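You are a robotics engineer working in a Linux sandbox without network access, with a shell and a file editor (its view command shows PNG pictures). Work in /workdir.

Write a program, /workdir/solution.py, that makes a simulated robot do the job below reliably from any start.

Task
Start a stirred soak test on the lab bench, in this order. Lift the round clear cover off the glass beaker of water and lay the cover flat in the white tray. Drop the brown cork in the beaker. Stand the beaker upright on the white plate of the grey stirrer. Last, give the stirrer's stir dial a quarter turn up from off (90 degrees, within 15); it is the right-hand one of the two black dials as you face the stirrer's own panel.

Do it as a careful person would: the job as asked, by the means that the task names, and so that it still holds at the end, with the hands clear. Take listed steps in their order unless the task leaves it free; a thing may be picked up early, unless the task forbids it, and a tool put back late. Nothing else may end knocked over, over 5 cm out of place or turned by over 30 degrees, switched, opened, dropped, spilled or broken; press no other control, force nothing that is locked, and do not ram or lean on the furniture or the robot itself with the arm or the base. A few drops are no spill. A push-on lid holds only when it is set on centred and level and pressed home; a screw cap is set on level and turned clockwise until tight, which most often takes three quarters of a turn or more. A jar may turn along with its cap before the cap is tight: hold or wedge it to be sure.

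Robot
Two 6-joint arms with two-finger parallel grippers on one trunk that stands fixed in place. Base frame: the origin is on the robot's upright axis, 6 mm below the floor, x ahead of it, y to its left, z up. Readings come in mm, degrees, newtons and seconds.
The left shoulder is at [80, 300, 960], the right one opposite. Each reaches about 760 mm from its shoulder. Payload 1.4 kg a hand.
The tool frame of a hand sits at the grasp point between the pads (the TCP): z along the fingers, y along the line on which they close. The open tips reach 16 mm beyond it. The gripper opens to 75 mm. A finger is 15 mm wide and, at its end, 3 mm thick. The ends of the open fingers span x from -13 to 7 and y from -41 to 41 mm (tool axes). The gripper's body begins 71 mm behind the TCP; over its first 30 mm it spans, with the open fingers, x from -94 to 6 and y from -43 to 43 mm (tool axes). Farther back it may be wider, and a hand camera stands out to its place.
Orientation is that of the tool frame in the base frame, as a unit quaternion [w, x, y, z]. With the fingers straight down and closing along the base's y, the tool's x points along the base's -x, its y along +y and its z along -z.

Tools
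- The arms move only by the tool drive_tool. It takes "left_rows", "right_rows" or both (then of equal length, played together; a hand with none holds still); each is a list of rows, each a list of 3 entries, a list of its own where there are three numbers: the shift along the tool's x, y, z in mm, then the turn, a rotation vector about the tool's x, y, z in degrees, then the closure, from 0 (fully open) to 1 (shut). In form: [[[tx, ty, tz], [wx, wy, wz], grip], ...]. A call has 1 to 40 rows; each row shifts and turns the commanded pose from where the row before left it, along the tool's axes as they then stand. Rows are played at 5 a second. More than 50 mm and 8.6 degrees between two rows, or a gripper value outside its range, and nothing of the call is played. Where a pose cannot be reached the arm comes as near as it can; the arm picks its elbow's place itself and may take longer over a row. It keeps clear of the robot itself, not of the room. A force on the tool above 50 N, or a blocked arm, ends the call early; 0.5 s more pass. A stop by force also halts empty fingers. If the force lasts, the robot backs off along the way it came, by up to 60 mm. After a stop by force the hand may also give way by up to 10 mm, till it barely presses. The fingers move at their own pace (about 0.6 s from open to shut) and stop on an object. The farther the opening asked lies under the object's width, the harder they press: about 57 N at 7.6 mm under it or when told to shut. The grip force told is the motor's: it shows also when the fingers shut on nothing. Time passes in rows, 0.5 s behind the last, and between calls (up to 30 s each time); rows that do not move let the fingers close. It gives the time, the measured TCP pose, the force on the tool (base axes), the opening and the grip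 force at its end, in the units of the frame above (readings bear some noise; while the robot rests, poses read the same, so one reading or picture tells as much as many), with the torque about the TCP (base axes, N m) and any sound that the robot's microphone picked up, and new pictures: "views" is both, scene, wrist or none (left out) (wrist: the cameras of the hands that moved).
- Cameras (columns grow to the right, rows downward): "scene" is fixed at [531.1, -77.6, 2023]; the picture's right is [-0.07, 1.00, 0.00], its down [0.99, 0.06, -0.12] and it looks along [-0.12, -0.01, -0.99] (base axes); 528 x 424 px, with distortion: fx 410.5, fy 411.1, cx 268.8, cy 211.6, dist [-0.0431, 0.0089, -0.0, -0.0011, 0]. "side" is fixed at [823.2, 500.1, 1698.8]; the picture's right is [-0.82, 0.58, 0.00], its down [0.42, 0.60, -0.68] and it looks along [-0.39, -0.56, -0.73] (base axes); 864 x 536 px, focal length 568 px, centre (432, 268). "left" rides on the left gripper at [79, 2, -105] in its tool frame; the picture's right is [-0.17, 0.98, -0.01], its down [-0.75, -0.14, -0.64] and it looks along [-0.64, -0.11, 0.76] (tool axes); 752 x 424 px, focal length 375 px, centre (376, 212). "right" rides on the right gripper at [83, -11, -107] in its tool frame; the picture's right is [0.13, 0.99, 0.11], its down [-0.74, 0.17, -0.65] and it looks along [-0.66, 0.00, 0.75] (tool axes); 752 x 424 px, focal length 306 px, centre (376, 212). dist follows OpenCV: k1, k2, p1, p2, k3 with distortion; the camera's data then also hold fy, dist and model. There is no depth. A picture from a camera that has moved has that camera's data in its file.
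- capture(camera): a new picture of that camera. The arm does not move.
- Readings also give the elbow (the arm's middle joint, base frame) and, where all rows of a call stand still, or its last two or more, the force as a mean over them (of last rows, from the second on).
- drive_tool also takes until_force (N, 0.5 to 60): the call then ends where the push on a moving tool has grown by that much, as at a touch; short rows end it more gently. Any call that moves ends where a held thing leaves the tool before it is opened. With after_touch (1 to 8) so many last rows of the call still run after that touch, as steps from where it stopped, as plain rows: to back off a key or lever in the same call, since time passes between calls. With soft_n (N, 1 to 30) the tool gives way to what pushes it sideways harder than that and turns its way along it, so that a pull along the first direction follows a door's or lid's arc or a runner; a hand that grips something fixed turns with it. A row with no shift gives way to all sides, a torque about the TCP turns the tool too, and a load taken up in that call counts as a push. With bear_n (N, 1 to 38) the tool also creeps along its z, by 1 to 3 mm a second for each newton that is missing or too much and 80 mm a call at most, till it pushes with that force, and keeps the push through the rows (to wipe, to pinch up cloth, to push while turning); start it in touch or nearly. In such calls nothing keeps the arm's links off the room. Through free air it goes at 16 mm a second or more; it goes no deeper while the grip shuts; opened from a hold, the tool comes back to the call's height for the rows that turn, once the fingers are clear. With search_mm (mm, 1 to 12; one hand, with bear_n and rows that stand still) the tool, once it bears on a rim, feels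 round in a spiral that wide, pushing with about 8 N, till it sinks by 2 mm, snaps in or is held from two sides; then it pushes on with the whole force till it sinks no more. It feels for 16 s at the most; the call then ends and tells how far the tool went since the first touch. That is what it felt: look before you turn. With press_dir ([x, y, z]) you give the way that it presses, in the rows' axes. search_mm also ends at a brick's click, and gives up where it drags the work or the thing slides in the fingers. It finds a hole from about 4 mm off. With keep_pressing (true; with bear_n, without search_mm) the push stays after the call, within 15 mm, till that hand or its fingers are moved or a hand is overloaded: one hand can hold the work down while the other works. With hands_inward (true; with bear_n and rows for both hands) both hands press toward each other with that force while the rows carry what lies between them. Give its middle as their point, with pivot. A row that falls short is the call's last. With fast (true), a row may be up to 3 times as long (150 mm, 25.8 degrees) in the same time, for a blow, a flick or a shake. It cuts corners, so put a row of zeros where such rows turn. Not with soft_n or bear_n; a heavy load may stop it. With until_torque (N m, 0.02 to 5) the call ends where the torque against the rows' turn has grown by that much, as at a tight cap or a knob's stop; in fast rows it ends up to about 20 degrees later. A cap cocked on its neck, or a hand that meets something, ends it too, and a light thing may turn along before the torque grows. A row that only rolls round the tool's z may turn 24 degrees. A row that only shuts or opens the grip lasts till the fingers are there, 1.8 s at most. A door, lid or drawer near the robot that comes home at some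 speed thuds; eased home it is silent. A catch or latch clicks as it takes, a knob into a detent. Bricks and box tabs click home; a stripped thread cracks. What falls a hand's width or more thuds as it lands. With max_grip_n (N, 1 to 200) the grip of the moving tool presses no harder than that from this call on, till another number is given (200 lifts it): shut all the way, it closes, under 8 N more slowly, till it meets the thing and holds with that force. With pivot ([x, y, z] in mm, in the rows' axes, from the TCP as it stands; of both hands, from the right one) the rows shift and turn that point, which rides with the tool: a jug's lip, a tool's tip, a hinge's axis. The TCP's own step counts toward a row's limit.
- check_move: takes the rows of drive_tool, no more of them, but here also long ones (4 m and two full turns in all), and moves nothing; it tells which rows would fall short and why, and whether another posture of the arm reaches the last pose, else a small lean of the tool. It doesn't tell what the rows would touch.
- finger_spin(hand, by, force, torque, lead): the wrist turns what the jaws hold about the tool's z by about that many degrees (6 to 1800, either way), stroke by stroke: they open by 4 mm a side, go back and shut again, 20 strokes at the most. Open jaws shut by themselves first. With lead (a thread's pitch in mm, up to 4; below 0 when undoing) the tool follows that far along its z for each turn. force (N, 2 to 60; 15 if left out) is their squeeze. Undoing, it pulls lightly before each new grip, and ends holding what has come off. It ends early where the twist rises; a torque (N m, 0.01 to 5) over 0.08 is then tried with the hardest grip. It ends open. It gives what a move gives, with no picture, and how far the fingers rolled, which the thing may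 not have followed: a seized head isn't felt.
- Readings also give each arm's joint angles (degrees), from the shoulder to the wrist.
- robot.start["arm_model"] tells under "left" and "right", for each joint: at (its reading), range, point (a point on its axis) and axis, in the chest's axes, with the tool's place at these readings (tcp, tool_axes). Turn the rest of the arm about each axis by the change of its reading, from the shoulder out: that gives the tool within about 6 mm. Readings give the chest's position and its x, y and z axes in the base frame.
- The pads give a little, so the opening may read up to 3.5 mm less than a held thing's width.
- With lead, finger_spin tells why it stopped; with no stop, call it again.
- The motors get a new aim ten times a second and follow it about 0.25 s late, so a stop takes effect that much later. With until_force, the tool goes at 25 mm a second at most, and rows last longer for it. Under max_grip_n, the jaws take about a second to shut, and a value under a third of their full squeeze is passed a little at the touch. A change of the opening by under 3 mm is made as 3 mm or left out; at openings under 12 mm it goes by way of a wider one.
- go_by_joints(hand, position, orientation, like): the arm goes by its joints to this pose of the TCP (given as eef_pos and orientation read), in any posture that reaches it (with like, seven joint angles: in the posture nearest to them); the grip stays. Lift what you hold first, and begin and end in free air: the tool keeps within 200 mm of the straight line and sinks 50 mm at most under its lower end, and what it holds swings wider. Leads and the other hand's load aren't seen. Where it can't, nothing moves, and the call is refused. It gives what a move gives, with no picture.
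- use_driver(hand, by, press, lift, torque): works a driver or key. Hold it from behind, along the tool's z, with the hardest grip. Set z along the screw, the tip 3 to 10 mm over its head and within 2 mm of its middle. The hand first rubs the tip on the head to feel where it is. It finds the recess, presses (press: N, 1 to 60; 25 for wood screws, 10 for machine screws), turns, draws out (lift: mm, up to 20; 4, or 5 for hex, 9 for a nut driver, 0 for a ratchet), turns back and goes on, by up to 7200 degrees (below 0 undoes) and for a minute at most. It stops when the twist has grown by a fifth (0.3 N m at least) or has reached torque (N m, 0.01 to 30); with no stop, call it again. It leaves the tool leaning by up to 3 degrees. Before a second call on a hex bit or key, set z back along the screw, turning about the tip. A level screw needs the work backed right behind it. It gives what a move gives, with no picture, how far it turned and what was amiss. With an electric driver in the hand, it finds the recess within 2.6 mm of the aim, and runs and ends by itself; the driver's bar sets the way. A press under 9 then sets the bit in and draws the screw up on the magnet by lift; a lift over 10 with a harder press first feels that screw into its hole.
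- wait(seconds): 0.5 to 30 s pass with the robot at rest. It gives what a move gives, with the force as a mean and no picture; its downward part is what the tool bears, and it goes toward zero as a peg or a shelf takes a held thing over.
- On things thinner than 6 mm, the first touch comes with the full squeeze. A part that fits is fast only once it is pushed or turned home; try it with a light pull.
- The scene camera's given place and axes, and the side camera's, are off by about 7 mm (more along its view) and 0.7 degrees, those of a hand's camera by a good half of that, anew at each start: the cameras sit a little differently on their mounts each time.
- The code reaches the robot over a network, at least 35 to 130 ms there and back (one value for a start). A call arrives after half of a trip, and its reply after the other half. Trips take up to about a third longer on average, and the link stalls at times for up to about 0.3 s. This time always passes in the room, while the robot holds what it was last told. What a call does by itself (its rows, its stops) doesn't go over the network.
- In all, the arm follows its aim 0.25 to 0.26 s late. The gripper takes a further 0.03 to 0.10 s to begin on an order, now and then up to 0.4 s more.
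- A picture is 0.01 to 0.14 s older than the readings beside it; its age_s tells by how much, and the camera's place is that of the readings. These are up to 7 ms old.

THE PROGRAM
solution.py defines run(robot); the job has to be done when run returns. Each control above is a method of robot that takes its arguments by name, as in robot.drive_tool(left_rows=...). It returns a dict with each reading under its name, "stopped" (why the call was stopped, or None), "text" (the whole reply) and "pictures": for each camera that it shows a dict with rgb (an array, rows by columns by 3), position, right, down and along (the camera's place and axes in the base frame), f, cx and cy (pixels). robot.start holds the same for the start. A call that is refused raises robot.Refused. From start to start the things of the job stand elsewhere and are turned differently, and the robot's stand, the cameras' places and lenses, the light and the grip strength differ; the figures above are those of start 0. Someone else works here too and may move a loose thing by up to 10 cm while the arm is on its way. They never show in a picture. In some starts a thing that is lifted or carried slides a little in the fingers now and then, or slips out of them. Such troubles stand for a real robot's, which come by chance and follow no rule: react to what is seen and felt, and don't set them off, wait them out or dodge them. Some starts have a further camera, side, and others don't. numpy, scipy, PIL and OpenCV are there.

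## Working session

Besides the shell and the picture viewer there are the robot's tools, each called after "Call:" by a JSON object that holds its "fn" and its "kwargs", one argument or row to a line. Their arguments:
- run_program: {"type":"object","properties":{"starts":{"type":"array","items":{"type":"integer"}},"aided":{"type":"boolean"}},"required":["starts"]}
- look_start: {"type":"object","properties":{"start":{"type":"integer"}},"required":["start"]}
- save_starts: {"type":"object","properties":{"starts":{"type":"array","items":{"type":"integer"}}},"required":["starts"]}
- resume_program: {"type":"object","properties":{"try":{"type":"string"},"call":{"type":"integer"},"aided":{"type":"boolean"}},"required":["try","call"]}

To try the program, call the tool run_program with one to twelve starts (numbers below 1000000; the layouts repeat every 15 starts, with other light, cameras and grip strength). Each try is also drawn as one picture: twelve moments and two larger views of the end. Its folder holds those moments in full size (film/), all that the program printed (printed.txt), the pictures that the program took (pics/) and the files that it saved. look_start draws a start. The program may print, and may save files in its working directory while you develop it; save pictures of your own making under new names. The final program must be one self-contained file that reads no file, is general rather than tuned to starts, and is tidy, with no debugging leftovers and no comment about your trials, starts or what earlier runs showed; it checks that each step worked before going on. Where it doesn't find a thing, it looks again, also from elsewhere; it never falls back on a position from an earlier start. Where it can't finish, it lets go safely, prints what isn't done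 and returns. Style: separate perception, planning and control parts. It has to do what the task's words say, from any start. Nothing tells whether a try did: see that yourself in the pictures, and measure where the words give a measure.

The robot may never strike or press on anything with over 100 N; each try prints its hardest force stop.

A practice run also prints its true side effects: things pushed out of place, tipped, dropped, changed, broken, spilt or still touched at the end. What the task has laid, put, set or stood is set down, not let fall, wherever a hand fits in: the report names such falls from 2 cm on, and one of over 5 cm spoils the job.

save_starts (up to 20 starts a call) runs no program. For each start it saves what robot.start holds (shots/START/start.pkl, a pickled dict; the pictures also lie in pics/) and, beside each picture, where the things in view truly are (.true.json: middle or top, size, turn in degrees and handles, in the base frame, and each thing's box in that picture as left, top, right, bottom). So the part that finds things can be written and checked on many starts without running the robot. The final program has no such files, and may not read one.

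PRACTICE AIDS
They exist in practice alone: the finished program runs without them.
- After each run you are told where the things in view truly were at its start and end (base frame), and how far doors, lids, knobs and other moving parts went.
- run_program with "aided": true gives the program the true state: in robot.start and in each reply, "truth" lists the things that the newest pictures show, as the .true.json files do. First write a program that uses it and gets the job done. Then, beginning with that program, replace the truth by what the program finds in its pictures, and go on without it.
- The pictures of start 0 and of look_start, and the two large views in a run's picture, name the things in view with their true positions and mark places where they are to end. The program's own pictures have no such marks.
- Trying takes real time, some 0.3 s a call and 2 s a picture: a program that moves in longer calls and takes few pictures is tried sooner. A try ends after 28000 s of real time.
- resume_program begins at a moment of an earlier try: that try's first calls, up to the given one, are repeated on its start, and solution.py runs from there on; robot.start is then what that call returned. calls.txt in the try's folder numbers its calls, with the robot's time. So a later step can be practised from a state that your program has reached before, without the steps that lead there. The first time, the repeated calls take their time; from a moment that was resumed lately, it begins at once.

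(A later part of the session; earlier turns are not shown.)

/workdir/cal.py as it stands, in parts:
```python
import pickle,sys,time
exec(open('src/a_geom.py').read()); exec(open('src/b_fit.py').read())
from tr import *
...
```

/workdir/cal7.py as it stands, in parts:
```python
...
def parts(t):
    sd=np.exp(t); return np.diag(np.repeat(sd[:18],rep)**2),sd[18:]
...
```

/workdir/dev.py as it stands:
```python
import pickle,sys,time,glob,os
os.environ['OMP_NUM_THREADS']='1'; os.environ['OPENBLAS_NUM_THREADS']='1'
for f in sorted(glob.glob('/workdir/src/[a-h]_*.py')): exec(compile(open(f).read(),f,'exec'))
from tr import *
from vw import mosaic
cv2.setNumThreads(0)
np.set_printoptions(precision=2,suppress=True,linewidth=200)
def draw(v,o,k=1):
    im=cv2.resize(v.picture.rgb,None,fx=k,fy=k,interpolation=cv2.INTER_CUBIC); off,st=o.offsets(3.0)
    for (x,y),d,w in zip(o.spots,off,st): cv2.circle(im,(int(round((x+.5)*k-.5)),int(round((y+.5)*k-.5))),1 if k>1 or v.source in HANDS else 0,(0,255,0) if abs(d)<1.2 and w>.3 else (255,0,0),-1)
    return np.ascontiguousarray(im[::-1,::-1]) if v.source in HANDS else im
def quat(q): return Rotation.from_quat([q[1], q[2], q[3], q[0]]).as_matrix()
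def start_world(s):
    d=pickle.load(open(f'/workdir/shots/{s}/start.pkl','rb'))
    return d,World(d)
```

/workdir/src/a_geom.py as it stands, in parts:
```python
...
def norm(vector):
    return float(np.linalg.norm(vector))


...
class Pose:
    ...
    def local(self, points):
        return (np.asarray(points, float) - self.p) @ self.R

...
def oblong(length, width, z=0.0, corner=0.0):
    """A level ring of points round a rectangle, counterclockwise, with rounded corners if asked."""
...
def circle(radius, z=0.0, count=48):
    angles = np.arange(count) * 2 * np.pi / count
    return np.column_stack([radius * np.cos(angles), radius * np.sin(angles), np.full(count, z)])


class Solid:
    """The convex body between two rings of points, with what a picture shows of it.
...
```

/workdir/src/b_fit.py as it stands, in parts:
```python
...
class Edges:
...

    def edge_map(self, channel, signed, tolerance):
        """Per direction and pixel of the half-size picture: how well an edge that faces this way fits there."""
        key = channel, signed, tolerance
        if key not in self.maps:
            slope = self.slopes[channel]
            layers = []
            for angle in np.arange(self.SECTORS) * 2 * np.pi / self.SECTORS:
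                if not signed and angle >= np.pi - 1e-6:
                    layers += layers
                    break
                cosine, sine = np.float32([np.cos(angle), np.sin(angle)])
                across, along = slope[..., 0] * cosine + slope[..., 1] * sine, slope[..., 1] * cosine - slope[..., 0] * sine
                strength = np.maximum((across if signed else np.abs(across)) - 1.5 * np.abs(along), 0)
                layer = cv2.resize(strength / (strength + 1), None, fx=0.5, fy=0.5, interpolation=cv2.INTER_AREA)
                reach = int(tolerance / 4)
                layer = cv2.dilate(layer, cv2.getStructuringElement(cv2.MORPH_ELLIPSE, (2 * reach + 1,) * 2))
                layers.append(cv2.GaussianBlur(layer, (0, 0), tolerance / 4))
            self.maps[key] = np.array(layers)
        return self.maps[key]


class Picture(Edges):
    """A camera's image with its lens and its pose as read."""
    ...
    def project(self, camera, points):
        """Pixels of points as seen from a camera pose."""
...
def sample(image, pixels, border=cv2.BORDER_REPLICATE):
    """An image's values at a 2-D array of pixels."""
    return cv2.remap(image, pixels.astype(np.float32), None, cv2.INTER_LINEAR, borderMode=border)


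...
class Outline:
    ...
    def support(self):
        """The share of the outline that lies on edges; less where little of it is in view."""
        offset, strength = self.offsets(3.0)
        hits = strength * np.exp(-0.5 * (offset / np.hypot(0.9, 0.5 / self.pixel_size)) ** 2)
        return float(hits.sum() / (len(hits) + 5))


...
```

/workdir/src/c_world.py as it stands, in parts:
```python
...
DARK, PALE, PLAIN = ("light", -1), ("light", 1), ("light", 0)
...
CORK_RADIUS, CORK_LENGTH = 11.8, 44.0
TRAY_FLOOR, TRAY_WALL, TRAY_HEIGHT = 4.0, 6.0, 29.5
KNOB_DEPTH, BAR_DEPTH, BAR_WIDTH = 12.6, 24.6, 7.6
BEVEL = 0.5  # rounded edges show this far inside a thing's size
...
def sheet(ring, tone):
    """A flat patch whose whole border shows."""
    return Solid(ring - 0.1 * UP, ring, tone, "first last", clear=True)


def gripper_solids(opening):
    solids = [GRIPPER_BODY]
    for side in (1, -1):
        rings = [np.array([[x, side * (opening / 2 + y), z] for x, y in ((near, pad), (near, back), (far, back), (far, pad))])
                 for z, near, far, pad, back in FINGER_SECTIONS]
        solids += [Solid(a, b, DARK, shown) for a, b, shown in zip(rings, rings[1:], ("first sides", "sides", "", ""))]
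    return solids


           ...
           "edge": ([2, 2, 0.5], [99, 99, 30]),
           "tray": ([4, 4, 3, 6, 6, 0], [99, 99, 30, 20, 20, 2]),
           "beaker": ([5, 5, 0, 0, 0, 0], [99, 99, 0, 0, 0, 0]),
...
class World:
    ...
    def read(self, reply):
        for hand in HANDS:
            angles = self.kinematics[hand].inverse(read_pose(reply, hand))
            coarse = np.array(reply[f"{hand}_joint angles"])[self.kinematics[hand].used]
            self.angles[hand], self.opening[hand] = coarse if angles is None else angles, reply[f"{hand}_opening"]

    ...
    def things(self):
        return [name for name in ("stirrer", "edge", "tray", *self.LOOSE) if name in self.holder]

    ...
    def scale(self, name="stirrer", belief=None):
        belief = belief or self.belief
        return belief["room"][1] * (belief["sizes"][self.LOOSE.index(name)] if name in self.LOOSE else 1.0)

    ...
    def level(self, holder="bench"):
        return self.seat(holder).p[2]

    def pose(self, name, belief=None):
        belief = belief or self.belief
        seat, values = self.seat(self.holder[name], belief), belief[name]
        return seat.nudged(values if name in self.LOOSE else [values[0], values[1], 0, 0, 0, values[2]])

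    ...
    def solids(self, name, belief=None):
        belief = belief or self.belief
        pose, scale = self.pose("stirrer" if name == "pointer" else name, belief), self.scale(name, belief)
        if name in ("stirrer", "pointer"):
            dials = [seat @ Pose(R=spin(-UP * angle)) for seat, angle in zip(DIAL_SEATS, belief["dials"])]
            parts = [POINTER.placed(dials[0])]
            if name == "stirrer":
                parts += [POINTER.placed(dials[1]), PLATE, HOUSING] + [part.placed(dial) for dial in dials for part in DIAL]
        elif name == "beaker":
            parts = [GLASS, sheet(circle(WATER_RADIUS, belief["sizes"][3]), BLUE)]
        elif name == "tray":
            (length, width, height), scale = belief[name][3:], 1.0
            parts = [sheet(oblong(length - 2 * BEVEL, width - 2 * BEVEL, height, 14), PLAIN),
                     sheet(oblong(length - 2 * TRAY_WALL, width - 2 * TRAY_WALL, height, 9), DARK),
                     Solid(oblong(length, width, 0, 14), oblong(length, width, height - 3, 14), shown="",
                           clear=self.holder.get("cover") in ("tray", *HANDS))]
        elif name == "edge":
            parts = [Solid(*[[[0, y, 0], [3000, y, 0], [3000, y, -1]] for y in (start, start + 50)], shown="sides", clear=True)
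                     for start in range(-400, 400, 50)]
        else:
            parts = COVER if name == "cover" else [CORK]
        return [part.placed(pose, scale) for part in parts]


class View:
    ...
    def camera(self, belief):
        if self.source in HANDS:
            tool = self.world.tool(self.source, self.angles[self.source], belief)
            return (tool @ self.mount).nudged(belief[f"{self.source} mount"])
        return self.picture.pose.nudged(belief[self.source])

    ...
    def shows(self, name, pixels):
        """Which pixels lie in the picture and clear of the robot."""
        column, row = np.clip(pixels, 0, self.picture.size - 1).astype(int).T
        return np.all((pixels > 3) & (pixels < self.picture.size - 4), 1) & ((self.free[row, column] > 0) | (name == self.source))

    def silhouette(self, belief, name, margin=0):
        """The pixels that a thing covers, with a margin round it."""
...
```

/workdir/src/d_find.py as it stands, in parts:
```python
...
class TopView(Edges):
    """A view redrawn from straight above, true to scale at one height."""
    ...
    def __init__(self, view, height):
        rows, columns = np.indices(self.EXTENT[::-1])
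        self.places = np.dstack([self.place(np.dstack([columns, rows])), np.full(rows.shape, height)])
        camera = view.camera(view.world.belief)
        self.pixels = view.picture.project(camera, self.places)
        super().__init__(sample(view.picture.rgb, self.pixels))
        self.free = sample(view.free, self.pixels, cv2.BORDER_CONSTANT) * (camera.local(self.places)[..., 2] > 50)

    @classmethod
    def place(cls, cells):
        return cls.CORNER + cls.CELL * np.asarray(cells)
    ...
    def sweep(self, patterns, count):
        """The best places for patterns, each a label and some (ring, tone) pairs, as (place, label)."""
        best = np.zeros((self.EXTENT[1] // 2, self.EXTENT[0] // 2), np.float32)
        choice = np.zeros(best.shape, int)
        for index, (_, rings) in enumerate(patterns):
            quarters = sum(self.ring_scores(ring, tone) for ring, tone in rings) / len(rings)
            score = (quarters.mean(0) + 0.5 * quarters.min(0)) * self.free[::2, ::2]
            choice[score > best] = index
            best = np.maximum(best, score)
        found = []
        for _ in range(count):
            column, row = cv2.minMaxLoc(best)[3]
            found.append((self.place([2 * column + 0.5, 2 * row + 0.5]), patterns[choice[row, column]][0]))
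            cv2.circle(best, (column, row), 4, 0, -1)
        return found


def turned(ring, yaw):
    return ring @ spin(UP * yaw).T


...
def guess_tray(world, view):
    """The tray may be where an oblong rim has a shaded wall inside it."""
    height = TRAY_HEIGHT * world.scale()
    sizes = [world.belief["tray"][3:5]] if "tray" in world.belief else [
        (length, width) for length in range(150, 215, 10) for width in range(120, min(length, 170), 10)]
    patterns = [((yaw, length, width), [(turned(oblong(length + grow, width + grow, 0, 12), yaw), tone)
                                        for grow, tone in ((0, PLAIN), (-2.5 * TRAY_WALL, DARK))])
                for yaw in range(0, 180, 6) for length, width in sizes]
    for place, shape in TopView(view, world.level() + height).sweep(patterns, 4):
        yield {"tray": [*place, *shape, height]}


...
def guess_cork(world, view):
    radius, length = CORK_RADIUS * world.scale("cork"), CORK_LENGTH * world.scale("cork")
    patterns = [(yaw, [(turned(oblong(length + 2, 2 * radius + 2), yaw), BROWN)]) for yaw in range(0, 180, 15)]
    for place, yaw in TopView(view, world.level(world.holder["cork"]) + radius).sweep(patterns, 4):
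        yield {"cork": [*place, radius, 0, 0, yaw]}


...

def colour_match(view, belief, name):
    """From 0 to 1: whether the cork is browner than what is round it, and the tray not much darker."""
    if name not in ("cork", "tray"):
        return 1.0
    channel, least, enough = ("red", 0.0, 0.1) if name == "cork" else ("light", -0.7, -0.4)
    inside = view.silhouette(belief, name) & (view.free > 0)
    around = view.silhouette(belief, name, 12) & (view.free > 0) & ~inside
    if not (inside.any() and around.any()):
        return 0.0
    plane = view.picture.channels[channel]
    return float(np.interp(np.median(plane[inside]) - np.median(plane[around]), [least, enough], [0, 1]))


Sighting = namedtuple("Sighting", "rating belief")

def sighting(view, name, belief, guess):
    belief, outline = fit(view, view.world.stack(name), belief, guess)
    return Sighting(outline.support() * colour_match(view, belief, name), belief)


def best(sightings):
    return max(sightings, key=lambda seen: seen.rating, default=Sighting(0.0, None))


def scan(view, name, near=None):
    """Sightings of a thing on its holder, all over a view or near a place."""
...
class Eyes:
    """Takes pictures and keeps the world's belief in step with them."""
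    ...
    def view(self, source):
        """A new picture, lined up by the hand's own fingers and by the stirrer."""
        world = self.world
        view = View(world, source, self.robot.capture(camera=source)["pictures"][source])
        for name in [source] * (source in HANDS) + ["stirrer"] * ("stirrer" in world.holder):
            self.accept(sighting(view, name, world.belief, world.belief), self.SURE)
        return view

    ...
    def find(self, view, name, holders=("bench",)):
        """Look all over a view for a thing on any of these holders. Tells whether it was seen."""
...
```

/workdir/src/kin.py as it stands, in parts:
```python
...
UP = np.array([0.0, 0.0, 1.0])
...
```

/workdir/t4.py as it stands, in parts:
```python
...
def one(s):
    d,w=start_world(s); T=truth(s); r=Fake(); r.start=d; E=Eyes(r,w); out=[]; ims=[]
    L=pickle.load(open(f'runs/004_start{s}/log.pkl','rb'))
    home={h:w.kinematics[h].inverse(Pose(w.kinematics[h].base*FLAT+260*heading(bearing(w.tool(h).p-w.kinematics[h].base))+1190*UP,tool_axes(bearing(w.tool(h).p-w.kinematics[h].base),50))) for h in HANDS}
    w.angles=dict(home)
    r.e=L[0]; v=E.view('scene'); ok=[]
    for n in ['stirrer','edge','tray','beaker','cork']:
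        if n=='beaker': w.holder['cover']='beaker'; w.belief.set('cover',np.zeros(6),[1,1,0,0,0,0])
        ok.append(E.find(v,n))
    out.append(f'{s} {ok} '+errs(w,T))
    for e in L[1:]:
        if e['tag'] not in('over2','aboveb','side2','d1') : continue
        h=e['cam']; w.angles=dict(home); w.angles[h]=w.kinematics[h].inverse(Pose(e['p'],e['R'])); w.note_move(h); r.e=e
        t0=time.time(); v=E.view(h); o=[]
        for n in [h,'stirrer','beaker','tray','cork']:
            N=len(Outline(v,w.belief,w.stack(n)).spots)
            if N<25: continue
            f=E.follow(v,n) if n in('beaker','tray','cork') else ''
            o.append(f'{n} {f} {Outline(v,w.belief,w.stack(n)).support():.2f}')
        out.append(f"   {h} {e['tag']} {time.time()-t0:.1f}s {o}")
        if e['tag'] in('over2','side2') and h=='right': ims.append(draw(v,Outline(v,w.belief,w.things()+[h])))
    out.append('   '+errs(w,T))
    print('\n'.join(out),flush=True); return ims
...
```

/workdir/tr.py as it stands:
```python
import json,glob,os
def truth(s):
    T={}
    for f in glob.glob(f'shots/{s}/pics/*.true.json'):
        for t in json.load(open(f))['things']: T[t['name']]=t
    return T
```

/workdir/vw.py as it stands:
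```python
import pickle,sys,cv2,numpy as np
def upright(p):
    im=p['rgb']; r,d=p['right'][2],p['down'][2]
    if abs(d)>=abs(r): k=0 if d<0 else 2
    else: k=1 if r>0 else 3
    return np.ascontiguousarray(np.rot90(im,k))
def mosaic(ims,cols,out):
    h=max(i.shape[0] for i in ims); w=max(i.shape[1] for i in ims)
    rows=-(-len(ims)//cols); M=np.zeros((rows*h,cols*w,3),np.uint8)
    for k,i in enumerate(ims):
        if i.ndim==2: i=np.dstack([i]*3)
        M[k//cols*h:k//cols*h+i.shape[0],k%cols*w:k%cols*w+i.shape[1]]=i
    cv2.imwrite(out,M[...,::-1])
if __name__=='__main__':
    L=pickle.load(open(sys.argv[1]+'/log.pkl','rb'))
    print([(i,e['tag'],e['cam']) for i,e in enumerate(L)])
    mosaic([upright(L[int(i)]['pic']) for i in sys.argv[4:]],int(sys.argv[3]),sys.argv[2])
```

View /workdir/v/a.png

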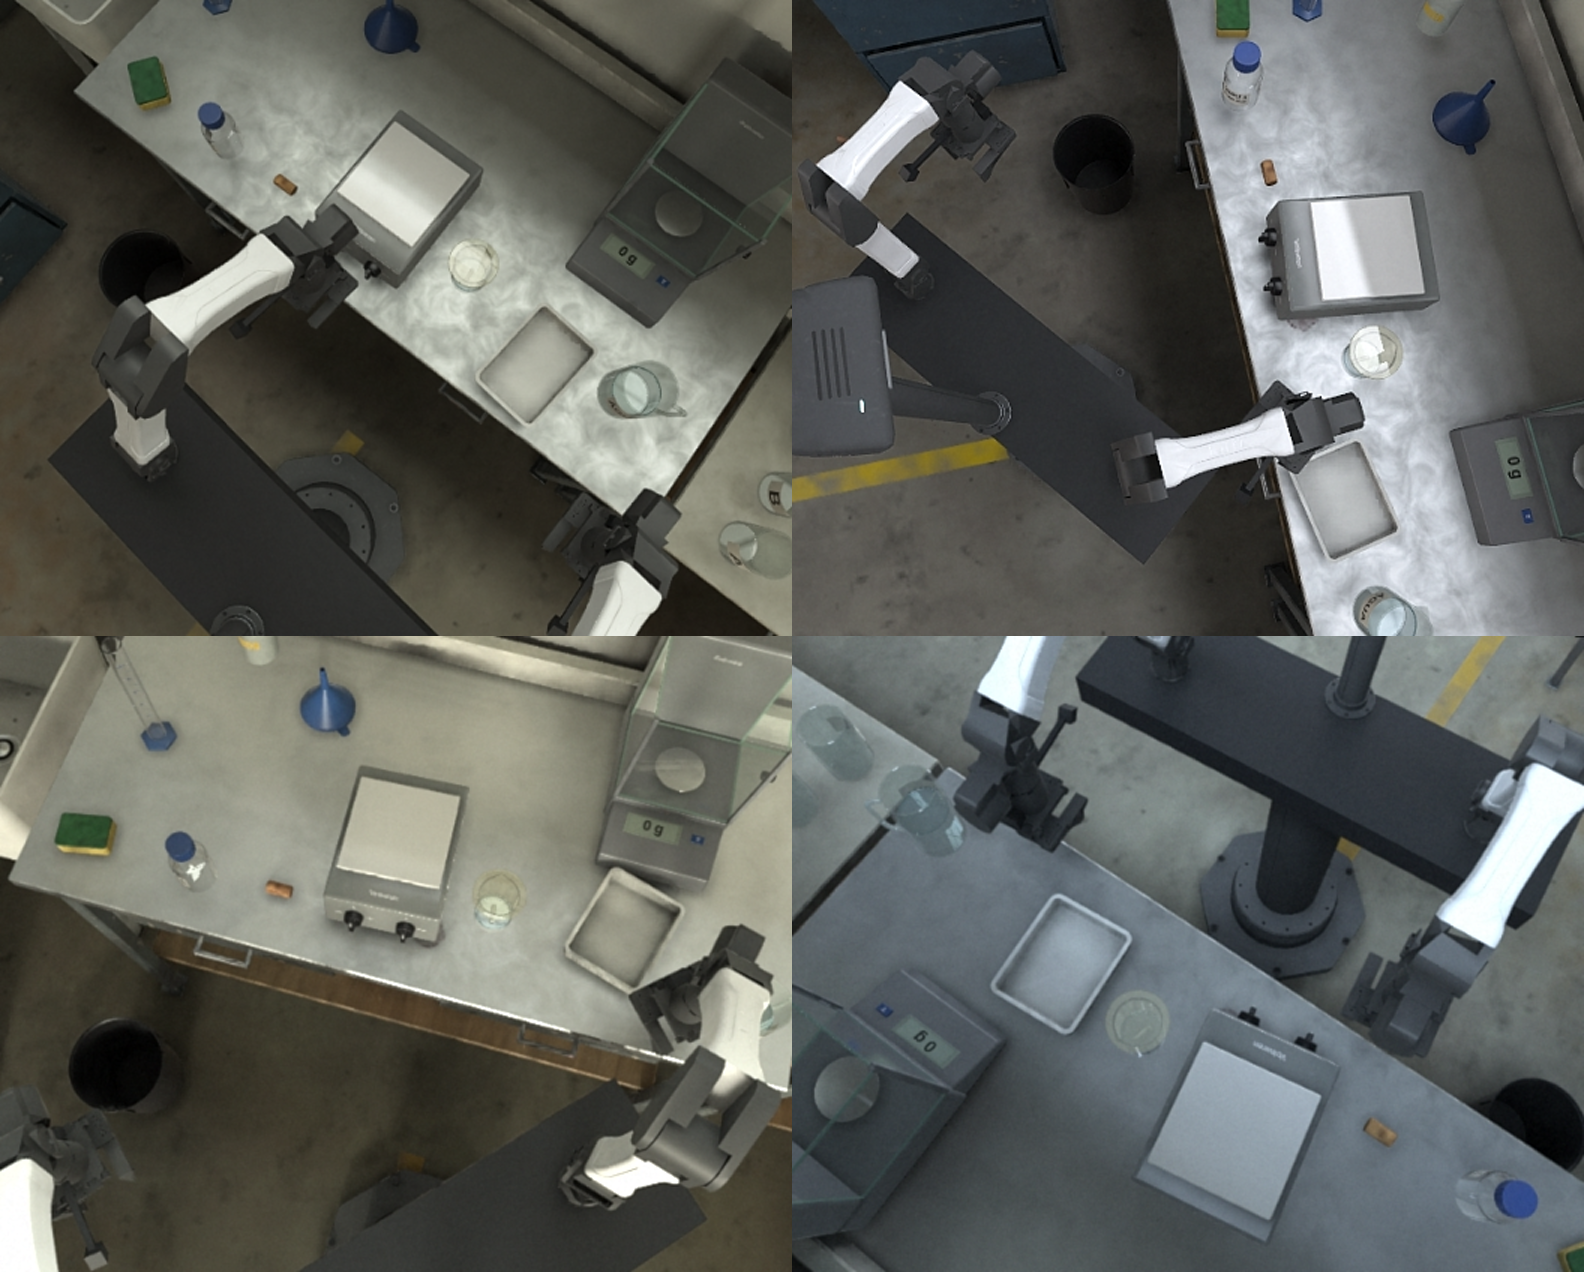

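```bash
cd /workdir && cat > t5.py <<'E'
from dev import *
ims=[]
for s in range(20):
    d,w=start_world(s); T=truth(s%15)['weighing tray']; P=Picture(d['pictures']['scene']); c=P.project(P.pose,np.array(T['centre'],float)).astype(int)
    im=cv2.copyMakeBorder(P.rgb,70,70,70,70,0)[c[1]+10:c[1]+130,c[0]+10:c[0]+130]; ims.append(cv2.resize(im,None,fx=2,fy=2,interpolation=cv2.INTER_CUBIC))
    print(s,T['size'],end='; ')
mosaic(ims[:18],6,'v/a.png')
ims=[]
for s,i in ((11,15),(11,19),(2,6),(0,15),(5,7),(5,8),(3,7),(3,8)):
    L=pickle.load(open(f'runs/004_start{s}/log.pkl','rb')); ims.append(L[i]['pic']['rgb'][::-1,::-1][:,376:])
mosaic(ims,4,'v/b.png')
E
python3 t5.py
```

```text
0 [186.0, 147.0, 31.0]; 1 [173.0, 143.0, 28.0]; 2 [181.0, 127.0, 29.0]; 3 [183.0, 143.0, 31.0]; 4 [172.0, 131.0, 28.0]; 5 [187.0, 143.0, 27.0]; 6 [183.0, 155.0, 31.0]; 7 [183.0, 137.0, 30.0]; 8 [171.0, 134.0, 30.0]; 9 [196.0, 138.0, 31.0]; 10 [173.0, 138.0, 31.0]; 11 [160.0, 128.0, 27.0]; 12 [184.0, 138.0, 29.0]; 13 [162.0, 142.0, 31.0]; 14 [180.0, 141.0, 29.0]; 15 [186.0, 147.0, 31.0]; 16 [173.0, 143.0, 28.0]; 17 [181.0, 127.0, 29.0]; 18 [183.0, 143.0, 31.0]; 19 [172.0, 131.0, 28.0]; 
```

View /workdir/v/a.png

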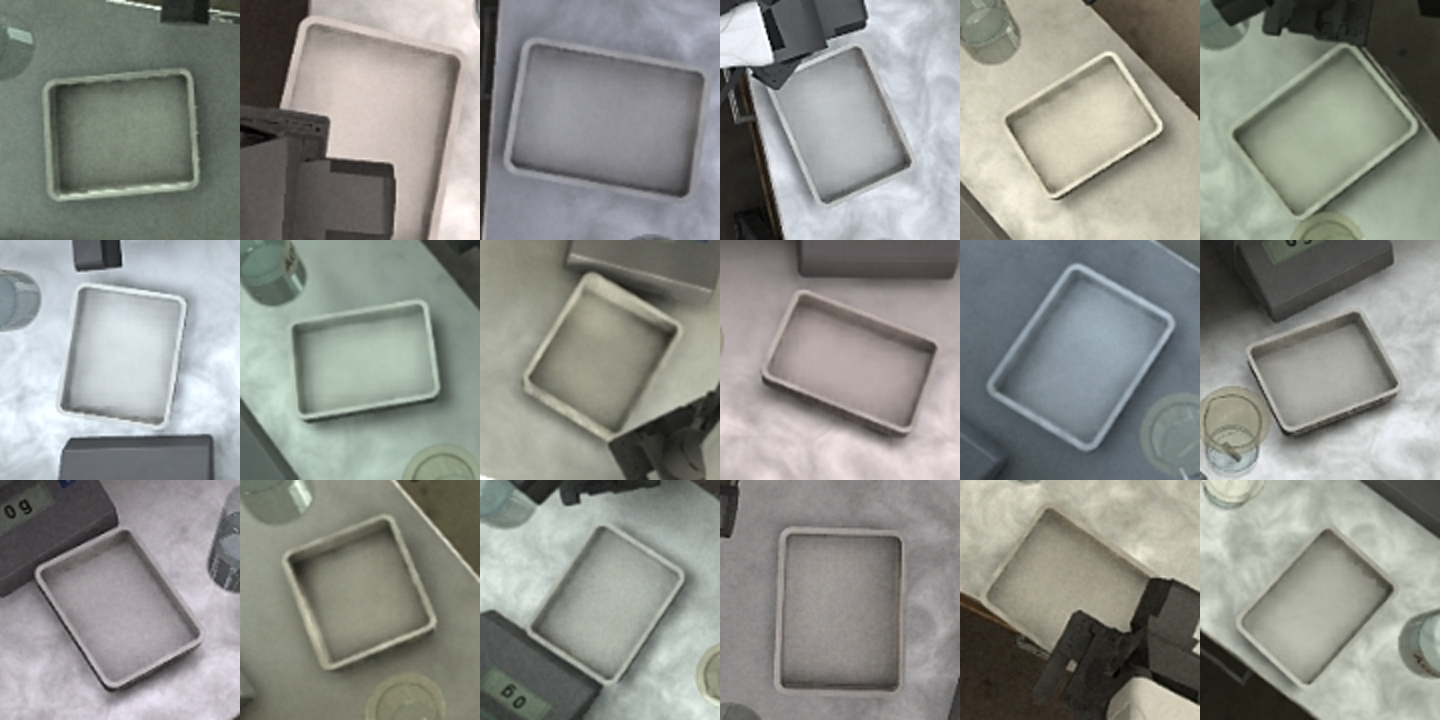

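View /workdir/v/b.png

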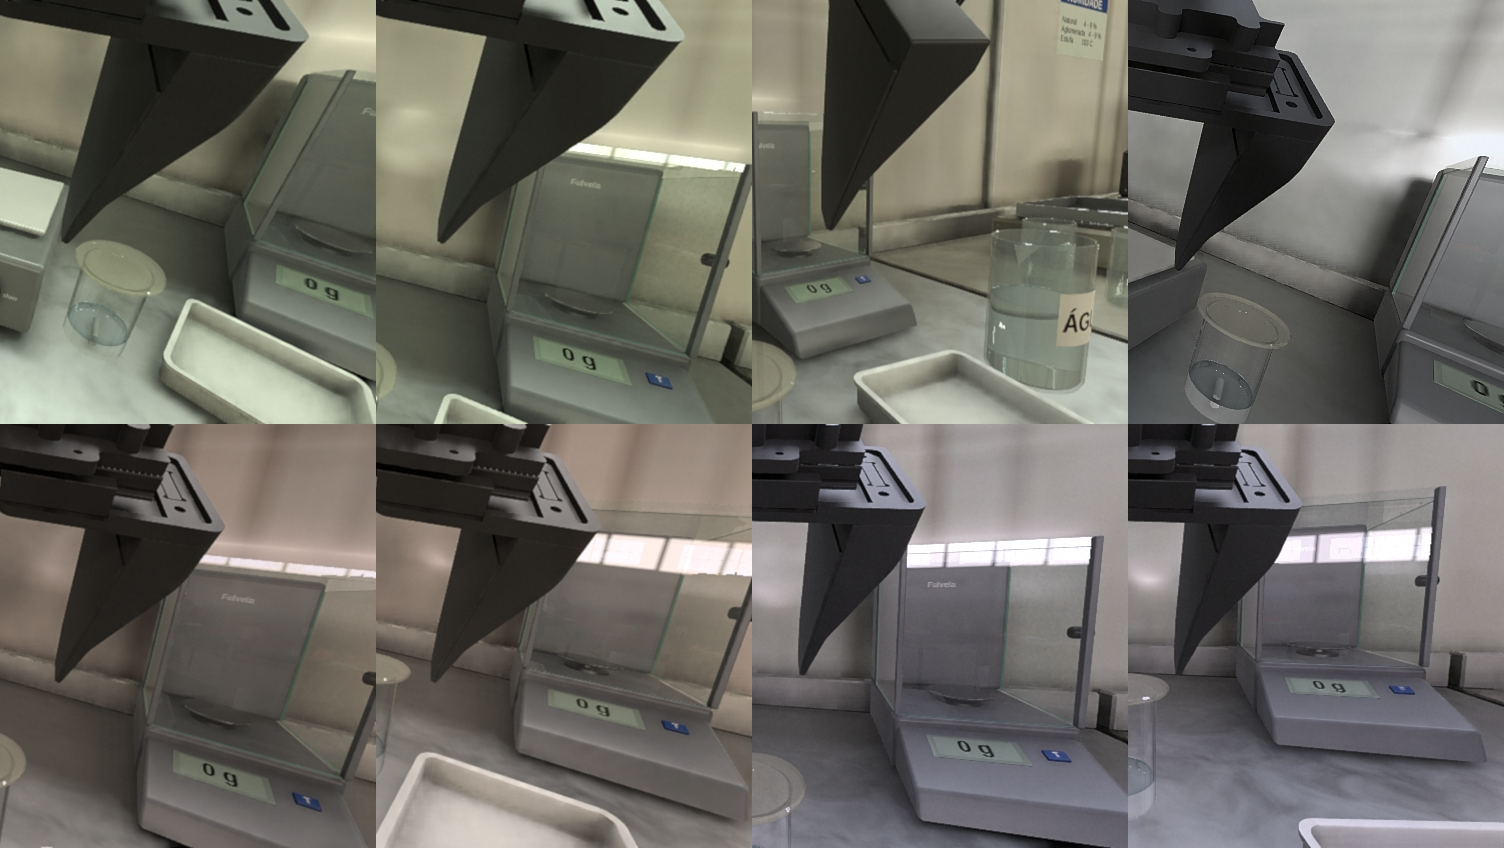

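```bash
cd /workdir && python3 - <<'E'
p='src/c_world.py'; s=open(p).read()
a=s.index('            parts = [sheet(oblong(length - 2 * BEVEL'); b=s.index('        elif name == "edge":')
s=s[:a]+'''            parts = [sheet(ring + height * UP, tone) for ring, tone in tray_rim(length, width)]
            parts.append(Solid(*(oblong(length + TRAY_RIM, width + TRAY_RIM, z, 10) for z in (0, height - 3)), DARK, "first",
                               clear=self.holder.get("cover") in ("tray", *HANDS)))
'''+s[b:]
s=s.replace('TRAY_FLOOR, TRAY_WALL, TRAY_HEIGHT = 4.0, 6.0, 29.5','TRAY_FLOOR, TRAY_RIM, TRAY_HEIGHT = 4.0, 7.5, 29.5')
s=s.replace('''def gripper_solids(opening):''','''def tray_rim(length, width):
    """The edges of the pale rim round a tray's opening, as (ring, tone). A glaring bench may be paler still."""
    outer = oblong(length + 2 * TRAY_RIM, width + 2 * TRAY_RIM, 0, 14)
    return [(oblong(length, width, 0, 7), DARK), (outer, PALE), (outer, PLAIN)]


def gripper_solids(opening):''')
s=s.replace('"tray": ([4, 4, 3, 6, 6, 0]','"tray": ([6, 6, 3, 10, 10, 0]')
open(p,'w').write(s)
p='src/d_find.py'; s=open(p).read()
s=s.replace('''    patterns = [((yaw, length, width), [(turned(oblong(length + grow, width + grow, 0, 12), yaw), tone)
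                                        for grow, tone in ((0, PLAIN), (-2.5 * TRAY_WALL, DARK))])
''','''    patterns = [((yaw, length, width), [(turned(ring, yaw), tone) for ring, tone in tray_rim(length, width)[:2]])
''').replace("for length in range(150, 215, 10) for width in range(120, min(length, 170), 10)]","for length in range(140, 205, 10) for width in range(110, min(length, 160), 10)]")
open(p,'w').write(s)
E
cat > t6.py <<'E'
from dev import *
import multiprocessing as mp
class Fake:
    def capture(s,camera): return s.start
def one(s):
    d,w=start_world(s); T=truth(s%15); r=Fake(); r.start=d; E=Eyes(r,w); v=E.view('scene'); E.find(v,'stirrer'); w.holder['tray']='bench'; t0=time.time()
    off=w.pose('stirrer').p+UP*100*w.scale()-T['plate']['top']; R=[]
    for x in scan(v,'tray'):
        e=(w.pose('tray',x.belief).p-off-T['weighing tray']['centre'])[:2]
        ins=v.silhouette(x.belief,'tray'); ar=v.silhouette(x.belief,'tray',12)&~ins; L=v.picture.channels['light']
        R.append((x.rating,e,x.belief,np.median(L[ins])-np.median(L[ar]),np.median(L[ins])))
    R.sort(key=lambda r:-r[0]); w.belief=R[0][2]
    print(s,f'{R[0][0]:.2f}',R[0][1],w.belief['tray'][3:]-T['weighing tray']['size'],f'{R[0][3]:.2f} {R[0][4]:.2f} false:',[f'{r[0]:.2f} {r[3]:.2f} {r[4]:.2f}' for r in R if norm(r[1])>40][:1],f'{time.time()-t0:.1f}',flush=True)
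with mp.Pool(2) as P: P.map(one,range(20))
E
time python3 t6.py
```

```text
3 0.49 [-6.81  4.42] [-6.57 -7.52  0.83] -0.16 2.68 false: ['0.00 0.39 2.75'] 2.9
0 0.86 [ 1.77 -1.22] [-7.47 -9.14  0.52] 0.09 2.19 false: ['0.59 0.11 2.03'] 3.0
4 0.75 [ 3.69 -2.65] [-8.15 -8.52  0.4 ] 0.07 2.59 false: ['0.48 -0.11 1.77'] 2.9
1 0.56 [ 6.25 26.49] [-37.51 -35.7    0.13] 0.03 2.74 false: ['0.00 0.54 3.10'] 2.8
5 0.68 [-3.44  6.92] [-24.49  -8.78   1.67] 0.12 2.73 false: ['0.43 0.30 2.76'] 2.8
2 0.73 [-2.32 -3.19] [-6.8  -7.3  -1.45] -0.03 2.67 false: ['0.46 -0.28 2.05'] 2.8
6 0.58 [-3.91  1.64] [-9.77 -9.59 -0.25] -0.02 2.57 false: ['0.47 -0.26 1.99'] 2.8
9 0.62 [1.63 5.77] [-23.13  -7.     0.45] -0.09 2.66 false: ['0.11 -0.58 2.18'] 2.9
7 0.76 [-8.13  6.59] [-28.41  -8.42   0.8 ] 0.14 2.63 false: ['0.35 -0.25 2.07'] 2.9
10 0.83 [-4.45 -2.04] [-6.59 -6.57 -1.74] 0.25 2.30 false: [] 2.9
8 0.63 [-0.88 -3.72] [-0.44 -7.48 -1.6 ] -0.02 2.30 false: ['0.47 -0.17 1.98'] 2.9
11 0.69 [-0.18  1.78] [-15.43  -7.54   2.55] -0.04 2.65 false: [] 2.9
12 0.77 [-2.62 11.49] [ -9.85 -28.73  -0.3 ] -0.05 2.63 false: ['0.43 -0.19 1.95'] 2.9
15 0.71 [-1.68 -2.41] [-6.54 -7.91  0.24] -0.02 2.36 false: ['0.60 -0.03 1.85'] 2.9
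13 0.83 [-4.91 -0.18] [-7.33 -8.71 -1.69] 0.04 2.17 false: [] 2.7
16 0.46 [ 7.94 14.28] [-40.92 -10.13  -0.3 ] 0.09 2.57 false: ['0.39 -0.10 2.12'] 2.6
14 0.68 [1.68 2.05] [ -8.19 -15.55  -0.19] -0.05 2.58 false: ['0.44 -0.23 2.03'] 2.7
17 0.66 [363.34  -5.17] [ 7.84 -7.39 -1.44] -0.05 1.86 false: ['0.66 -0.05 1.86'] 2.6
18 0.57 [-9.26  6.99] [-29.   -25.93   0.82] -0.12 2.63 false: [] 2.7
19 0.75 [-0.31  0.45] [-9.79 -9.34 -0.76] 0.05 2.23 false: ['0.00 0.40 2.39'] 2.7
real	0m42.478s
user	1m16.474s
sys	0m0.772s
```

```bash
cd /workdir && sed -i 's/"tray": (\[6, 6, 3, 10, 10, 0\]/"tray": ([10, 10, 3, 20, 20, 0]/' src/c_world.py && python3 - <<'E'
p='/workdir/t6.py'; s=open(p).read()
s=s.replace("np.median(L[ins])))","np.percentile(L[ins],75)/white))")
s=s.replace("    for x in scan","    white=np.median(sample(v.picture.channels['light'],v.picture.project(v.camera(w.belief),w.pose('stirrer')(circle(50,100)))[None]))\n    for x in scan")
open(p,'w').write(s)
E
time python3 t6.py
```

```text
3 0.49 [-6.82  4.39] [-6.58 -7.57  0.83] -0.16 1.00 false: ['0.00 0.39 1.00'] 2.8
0 0.86 [ 1.78 -1.22] [-7.47 -9.14  0.52] 0.09 0.98 false: ['0.59 0.11 0.91'] 2.9
1 0.58 [-1.19 27.61] [-53.24 -35.24   0.12] 0.52 0.92 false: ['0.00 0.54 1.00'] 2.5
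4 0.75 [ 3.49 -2.92] [-8.07 -8.44  0.39] 0.07 1.01 false: ['0.53 -0.12 0.70'] 2.8
2 0.73 [-2.31 -3.19] [-6.79 -7.29 -1.45] -0.03 0.95 false: ['0.46 -0.25 0.73'] 2.7
5 0.68 [1.66 1.43] [-9.57 -8.67  1.5 ] 0.08 1.02 false: ['0.00 0.42 1.01'] 3.0
6 0.58 [-3.9   1.64] [-9.77 -9.59 -0.25] -0.02 0.96 false: ['0.47 -0.26 0.73'] 2.8
9 0.62 [1.63 5.77] [-23.13  -7.     0.45] -0.09 1.00 false: ['0.10 -0.59 0.90'] 3.0
7 0.76 [-8.09  6.53] [-28.36  -8.41   0.79] 0.14 0.95 false: ['0.35 -0.25 0.74'] 2.9
10 0.83 [-4.51 -2.52] [-6.47 -6.47 -1.73] 0.25 0.99 false: [] 2.9
8 0.63 [-0.89 -3.73] [-0.43 -7.47 -1.6 ] -0.02 0.94 false: ['0.47 -0.17 0.82'] 2.8
11 0.69 [-0.11  1.32] [-15.24  -7.48   2.54] -0.04 1.01 false: [] 2.8
12 0.73 [-2.92  6.36] [-10.11 -17.36  -0.21] -0.12 1.02 false: ['0.42 -0.19 0.75'] 2.8
15 0.71 [-1.68 -2.42] [-6.55 -7.9   0.24] -0.02 0.95 false: ['0.51 -0.25 0.74'] 2.9
13 0.83 [-4.91 -0.18] [-7.33 -8.71 -1.69] 0.04 0.94 false: [] 2.7
16 0.46 [ 7.89 13.88] [-40.49 -10.15  -0.29] 0.17 1.02 false: ['0.40 -0.10 0.84'] 2.8
14 0.68 [1.63 2.04] [ -8.21 -15.53  -0.16] -0.05 0.93 false: ['0.42 -0.22 0.72'] 2.8
17 0.66 [363.35  -5.17] [ 7.82 -7.39 -1.44] -0.05 0.65 false: ['0.66 -0.05 0.65'] 2.8
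18 0.45 [-2.99 -1.26] [-6.1  -7.    0.77] -0.27 0.98 false: [] 2.8
19 0.75 [-0.31  0.45] [-9.79 -9.34 -0.76] 0.05 0.92 false: ['0.00 0.40 1.03'] 2.7
real	0m42.141s
user	1m16.271s
sys	0m0.758s
```

```bash
cd /workdir && python3 - <<'E'
p='src/d_find.py'; s=open(p).read()
a=s.index('def colour_match'); b=s.index('Sighting = ')
s=s[:a]+s[b:]
s=s.replace('outline.support() * colour_match(view, belief, name)','outline.support()')
s=s.replace('''(camera.local(self.places)[..., 2] > 50)
''','''(camera.local(self.places)[..., 2] > 50)
        if "edge" in view.world.belief:
            self.free *= view.world.pose("edge").local(self.places)[..., 0] > 0
''')
s=s.replace('''    for place, shape in TopView(view, world.level() + height).sweep(patterns, 4):
''','''    top = TopView(view, world.level() + height)
    plate = view.picture.project(view.camera(world.belief), world.pose("stirrer")(circle(50, PLATE_HEIGHT)))
    if view.source not in HANDS and view.shows("stirrer", plate).all():
        light = view.picture.channels["light"]
        top.free *= cv2.blur(sample(light, top.pixels), (25, 25)) > 0.82 * np.median(sample(light, plate[None]))
    for place, shape in top.sweep(patterns, 4):
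''').replace('"""The tray may be where an oblong rim has a shaded wall inside it."""','"""The tray may be where an oblong rim has a shaded wall inside it, and a floor nearly as white as the plate."""')
s=s.replace('''    for place, yaw in TopView(view, world.level(world.holder["cork"]) + radius).sweep(patterns, 4):
''','''    top = TopView(view, world.level(world.holder["cork"]) + radius)
    top.free *= top.brown()
    for place, yaw in top.sweep(patterns, 3):
''')
s=s.replace('''        for _ in range(count):
            column, row''','''        while len(found) < count and best.max() > 0:
            column, row''')
open(p,'w').write(s)
p='src/b_fit.py'; s=open(p).read()
s=s.replace('''    def edge_map(self''','''    def brown(self):
        """The pixels that are clearly redder than their surroundings."""
        return cv2.blur(self.channels["red"], (3, 3)) - cv2.blur(self.channels["red"], (61, 61)) > 0.08

    def edge_map(self''')
open(p,'w').write(s)
p='t6.py'; s=open(p).read()
s=s.replace("    print(s,","    ok=E.find(v,'cork'); print(s,ok and w.pose('cork').p-off-T['agglomerate cork']['centre'],").replace("E.find(v,'stirrer');","E.find(v,'stirrer'); E.find(v,'edge');")
open(p,'w').write(s)
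E
time python3 t6.py | cut -c1-110
```

```text
3 [ 1.68  0.24 -0.43] 0.49 [-6.83  4.4 ] [-6.57 -7.57  0.83] -0.16 1.00 false: ['0.00 0.39 1.00'] 2.7
0 [-2.5   2.77  0.55] 0.86 [ 1.77 -1.22] [-7.48 -9.14  0.52] 0.09 0.98 false: ['0.59 0.11 0.91'] 2.9
4 [-3.23 -2.75  0.26] 0.73 [ 0.31 -1.94] [-15.52  -8.5    0.43] 0.07 1.01 false: ['0.00 0.27 1.00'] 2.7
1 [-1.3   2.22 -0.91] 0.58 [-1.19 27.61] [-53.23 -35.25   0.12] 0.52 0.92 false: ['0.00 0.54 1.00'] 2.7
5 [ 0.13 -0.08  1.46] 0.68 [-3.42  6.92] [-24.48  -8.78   1.67] 0.12 1.02 false: ['0.00 0.40 1.01'] 2.9
2 [-0.72  6.11 -2.36] 0.73 [-2.31 -3.19] [-6.79 -7.29 -1.45] -0.03 0.95 false: ['0.32 0.32 1.04'] 2.9
6 [ 0.81 -1.8   0.62] 0.58 [-3.9   1.64] [-9.76 -9.59 -0.25] -0.02 0.96 false: ['0.46 0.49 0.89'] 3.1
9 [-1.64  3.02 -0.24] 0.62 [1.63 5.77] [-23.13  -7.02   0.49] -0.09 1.00 false: ['0.37 0.02 1.06'] 3.3
7 [-0.43 -1.01 -0.07] 0.76 [-8.14  6.59] [-28.4   -8.43   0.81] 0.14 0.95 false: [] 3.2
10 [ 1.96  4.53 -0.55] 0.83 [-4.47 -2.04] [-6.59 -6.56 -1.74] 0.25 0.99 false: [] 3.3
8 [-0.45  0.52 -0.28] 0.64 [-0.9  -3.71] [-0.44 -7.47 -1.6 ] -0.02 0.94 false: ['0.38 0.14 0.95'] 3.0
11 [-1.7  -1.33  0.29] 0.69 [-0.01  1.58] [-15.35  -7.52   2.55] -0.04 1.01 false: [] 3.2
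12 [ 1.04 -1.42  1.96] 0.72 [-2.45  2.48] [-10.05  -9.79  -0.25] -0.13 1.02 false: ['0.00 0.31 1.01'] 2.9
15 [-0.64  5.34 -0.53] 0.71 [-1.58 -2.36] [-46.86  32.38   0.24] -0.02 0.95 false: [] 3.1
13 [0.89 0.81 0.8 ] 0.83 [-4.9  -0.18] [-7.33 -8.71 -1.69] 0.04 0.94 false: [] 3.0
16 [-0.77 -3.37  0.7 ] 0.46 [ 7.88 13.88] [-40.62 -10.16  -0.29] 0.17 1.02 false: ['0.40 -0.10 0.84'] 2.9
14 [-0.99  0.97  0.15] 0.68 [1.24 1.69] [ -8.12 -14.83  -0.21] -0.05 0.93 false: [] 3.0
17 [-0.53 -2.73 -0.06] 0.49 [-0.09  5.64] [ -8.28 -24.91  -1.63] -0.13 0.97 false: ['0.45 0.25 1.00'] 2.9
18 [-1.21 -0.13  0.03] 0.51 [-11.86   3.54] [ -7.   -26.7    0.74] -0.19 0.98 false: [] 3.0
19 [-0.9  -2.12  0.92] 0.75 [-0.32  0.45] [-9.79 -9.33 -0.76] 0.05 0.92 false: ['0.00 0.40 1.03'] 2.9
real	0m46.876s
user	1m24.882s
sys	0m0.899s
```

```bash
cd /workdir && python3 - <<'E'
p='src/d_find.py'; s=open(p).read()
s=s.replace('''Sighting = ''','''def clutter_map(world, view):
    """For each cell of a top view: how far off the nearest unknown thing on the bench is."""
    top = TopView(view, world.level())
    known = np.any([view.silhouette(world.belief, name, 7) for name in world.things() if name != "edge"], 0)
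    open_bench = (top.free > sample(known.astype(np.uint8), top.pixels)) & (world.pose("edge").local(top.places)[..., 0] > 12)
    light, yellow = (np.linalg.norm(top.slopes[channel], axis=2) for channel in ("light", "yellow"))
    marked = cv2.blur((((light > 3) | (yellow > 2.5)) & open_bench).astype(np.float32), (7, 7)) > 0.25
    return cv2.distanceTransform((~marked).astype(np.uint8), cv2.DIST_L2, 3) * top.CELL


Sighting = ''')
open(p,'w').write(s)
E
cat > t7.py <<'E'
from dev import *
import multiprocessing as mp
class Fake:
    def capture(s,camera): return s.start
def one(s):
    d,w=start_world(s); r=Fake(); r.start=d; E=Eyes(r,w); v=E.view('scene')
    for n in ['stirrer','edge','tray','beaker','cork']:
        if n=='beaker': w.holder['cover']='beaker'; w.belief.set('cover',np.zeros(6),[1,1,0,0,0,0])
        E.find(v,n)
    pickle.dump((w.belief.mean,w.belief.covariance,w.belief.slots,w.holder),open(f'shots/{s}/world.pkl','wb'))
    D=clutter_map(w,v); im=TopView(v,w.level()).rgb.copy(); im[D==0]=im[D==0]//2+np.uint8([120,0,0])
    return cv2.resize(np.ascontiguousarray(im.transpose(1,0,2)[::-1,::-1][:360]),None,fx=.5,fy=.5,interpolation=cv2.INTER_AREA)
with mp.Pool(2) as P: ims=P.map(one,range(20))
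mosaic(ims,4,'v/a.png')
E
python3 t7.py
```

```text
(no output)
```

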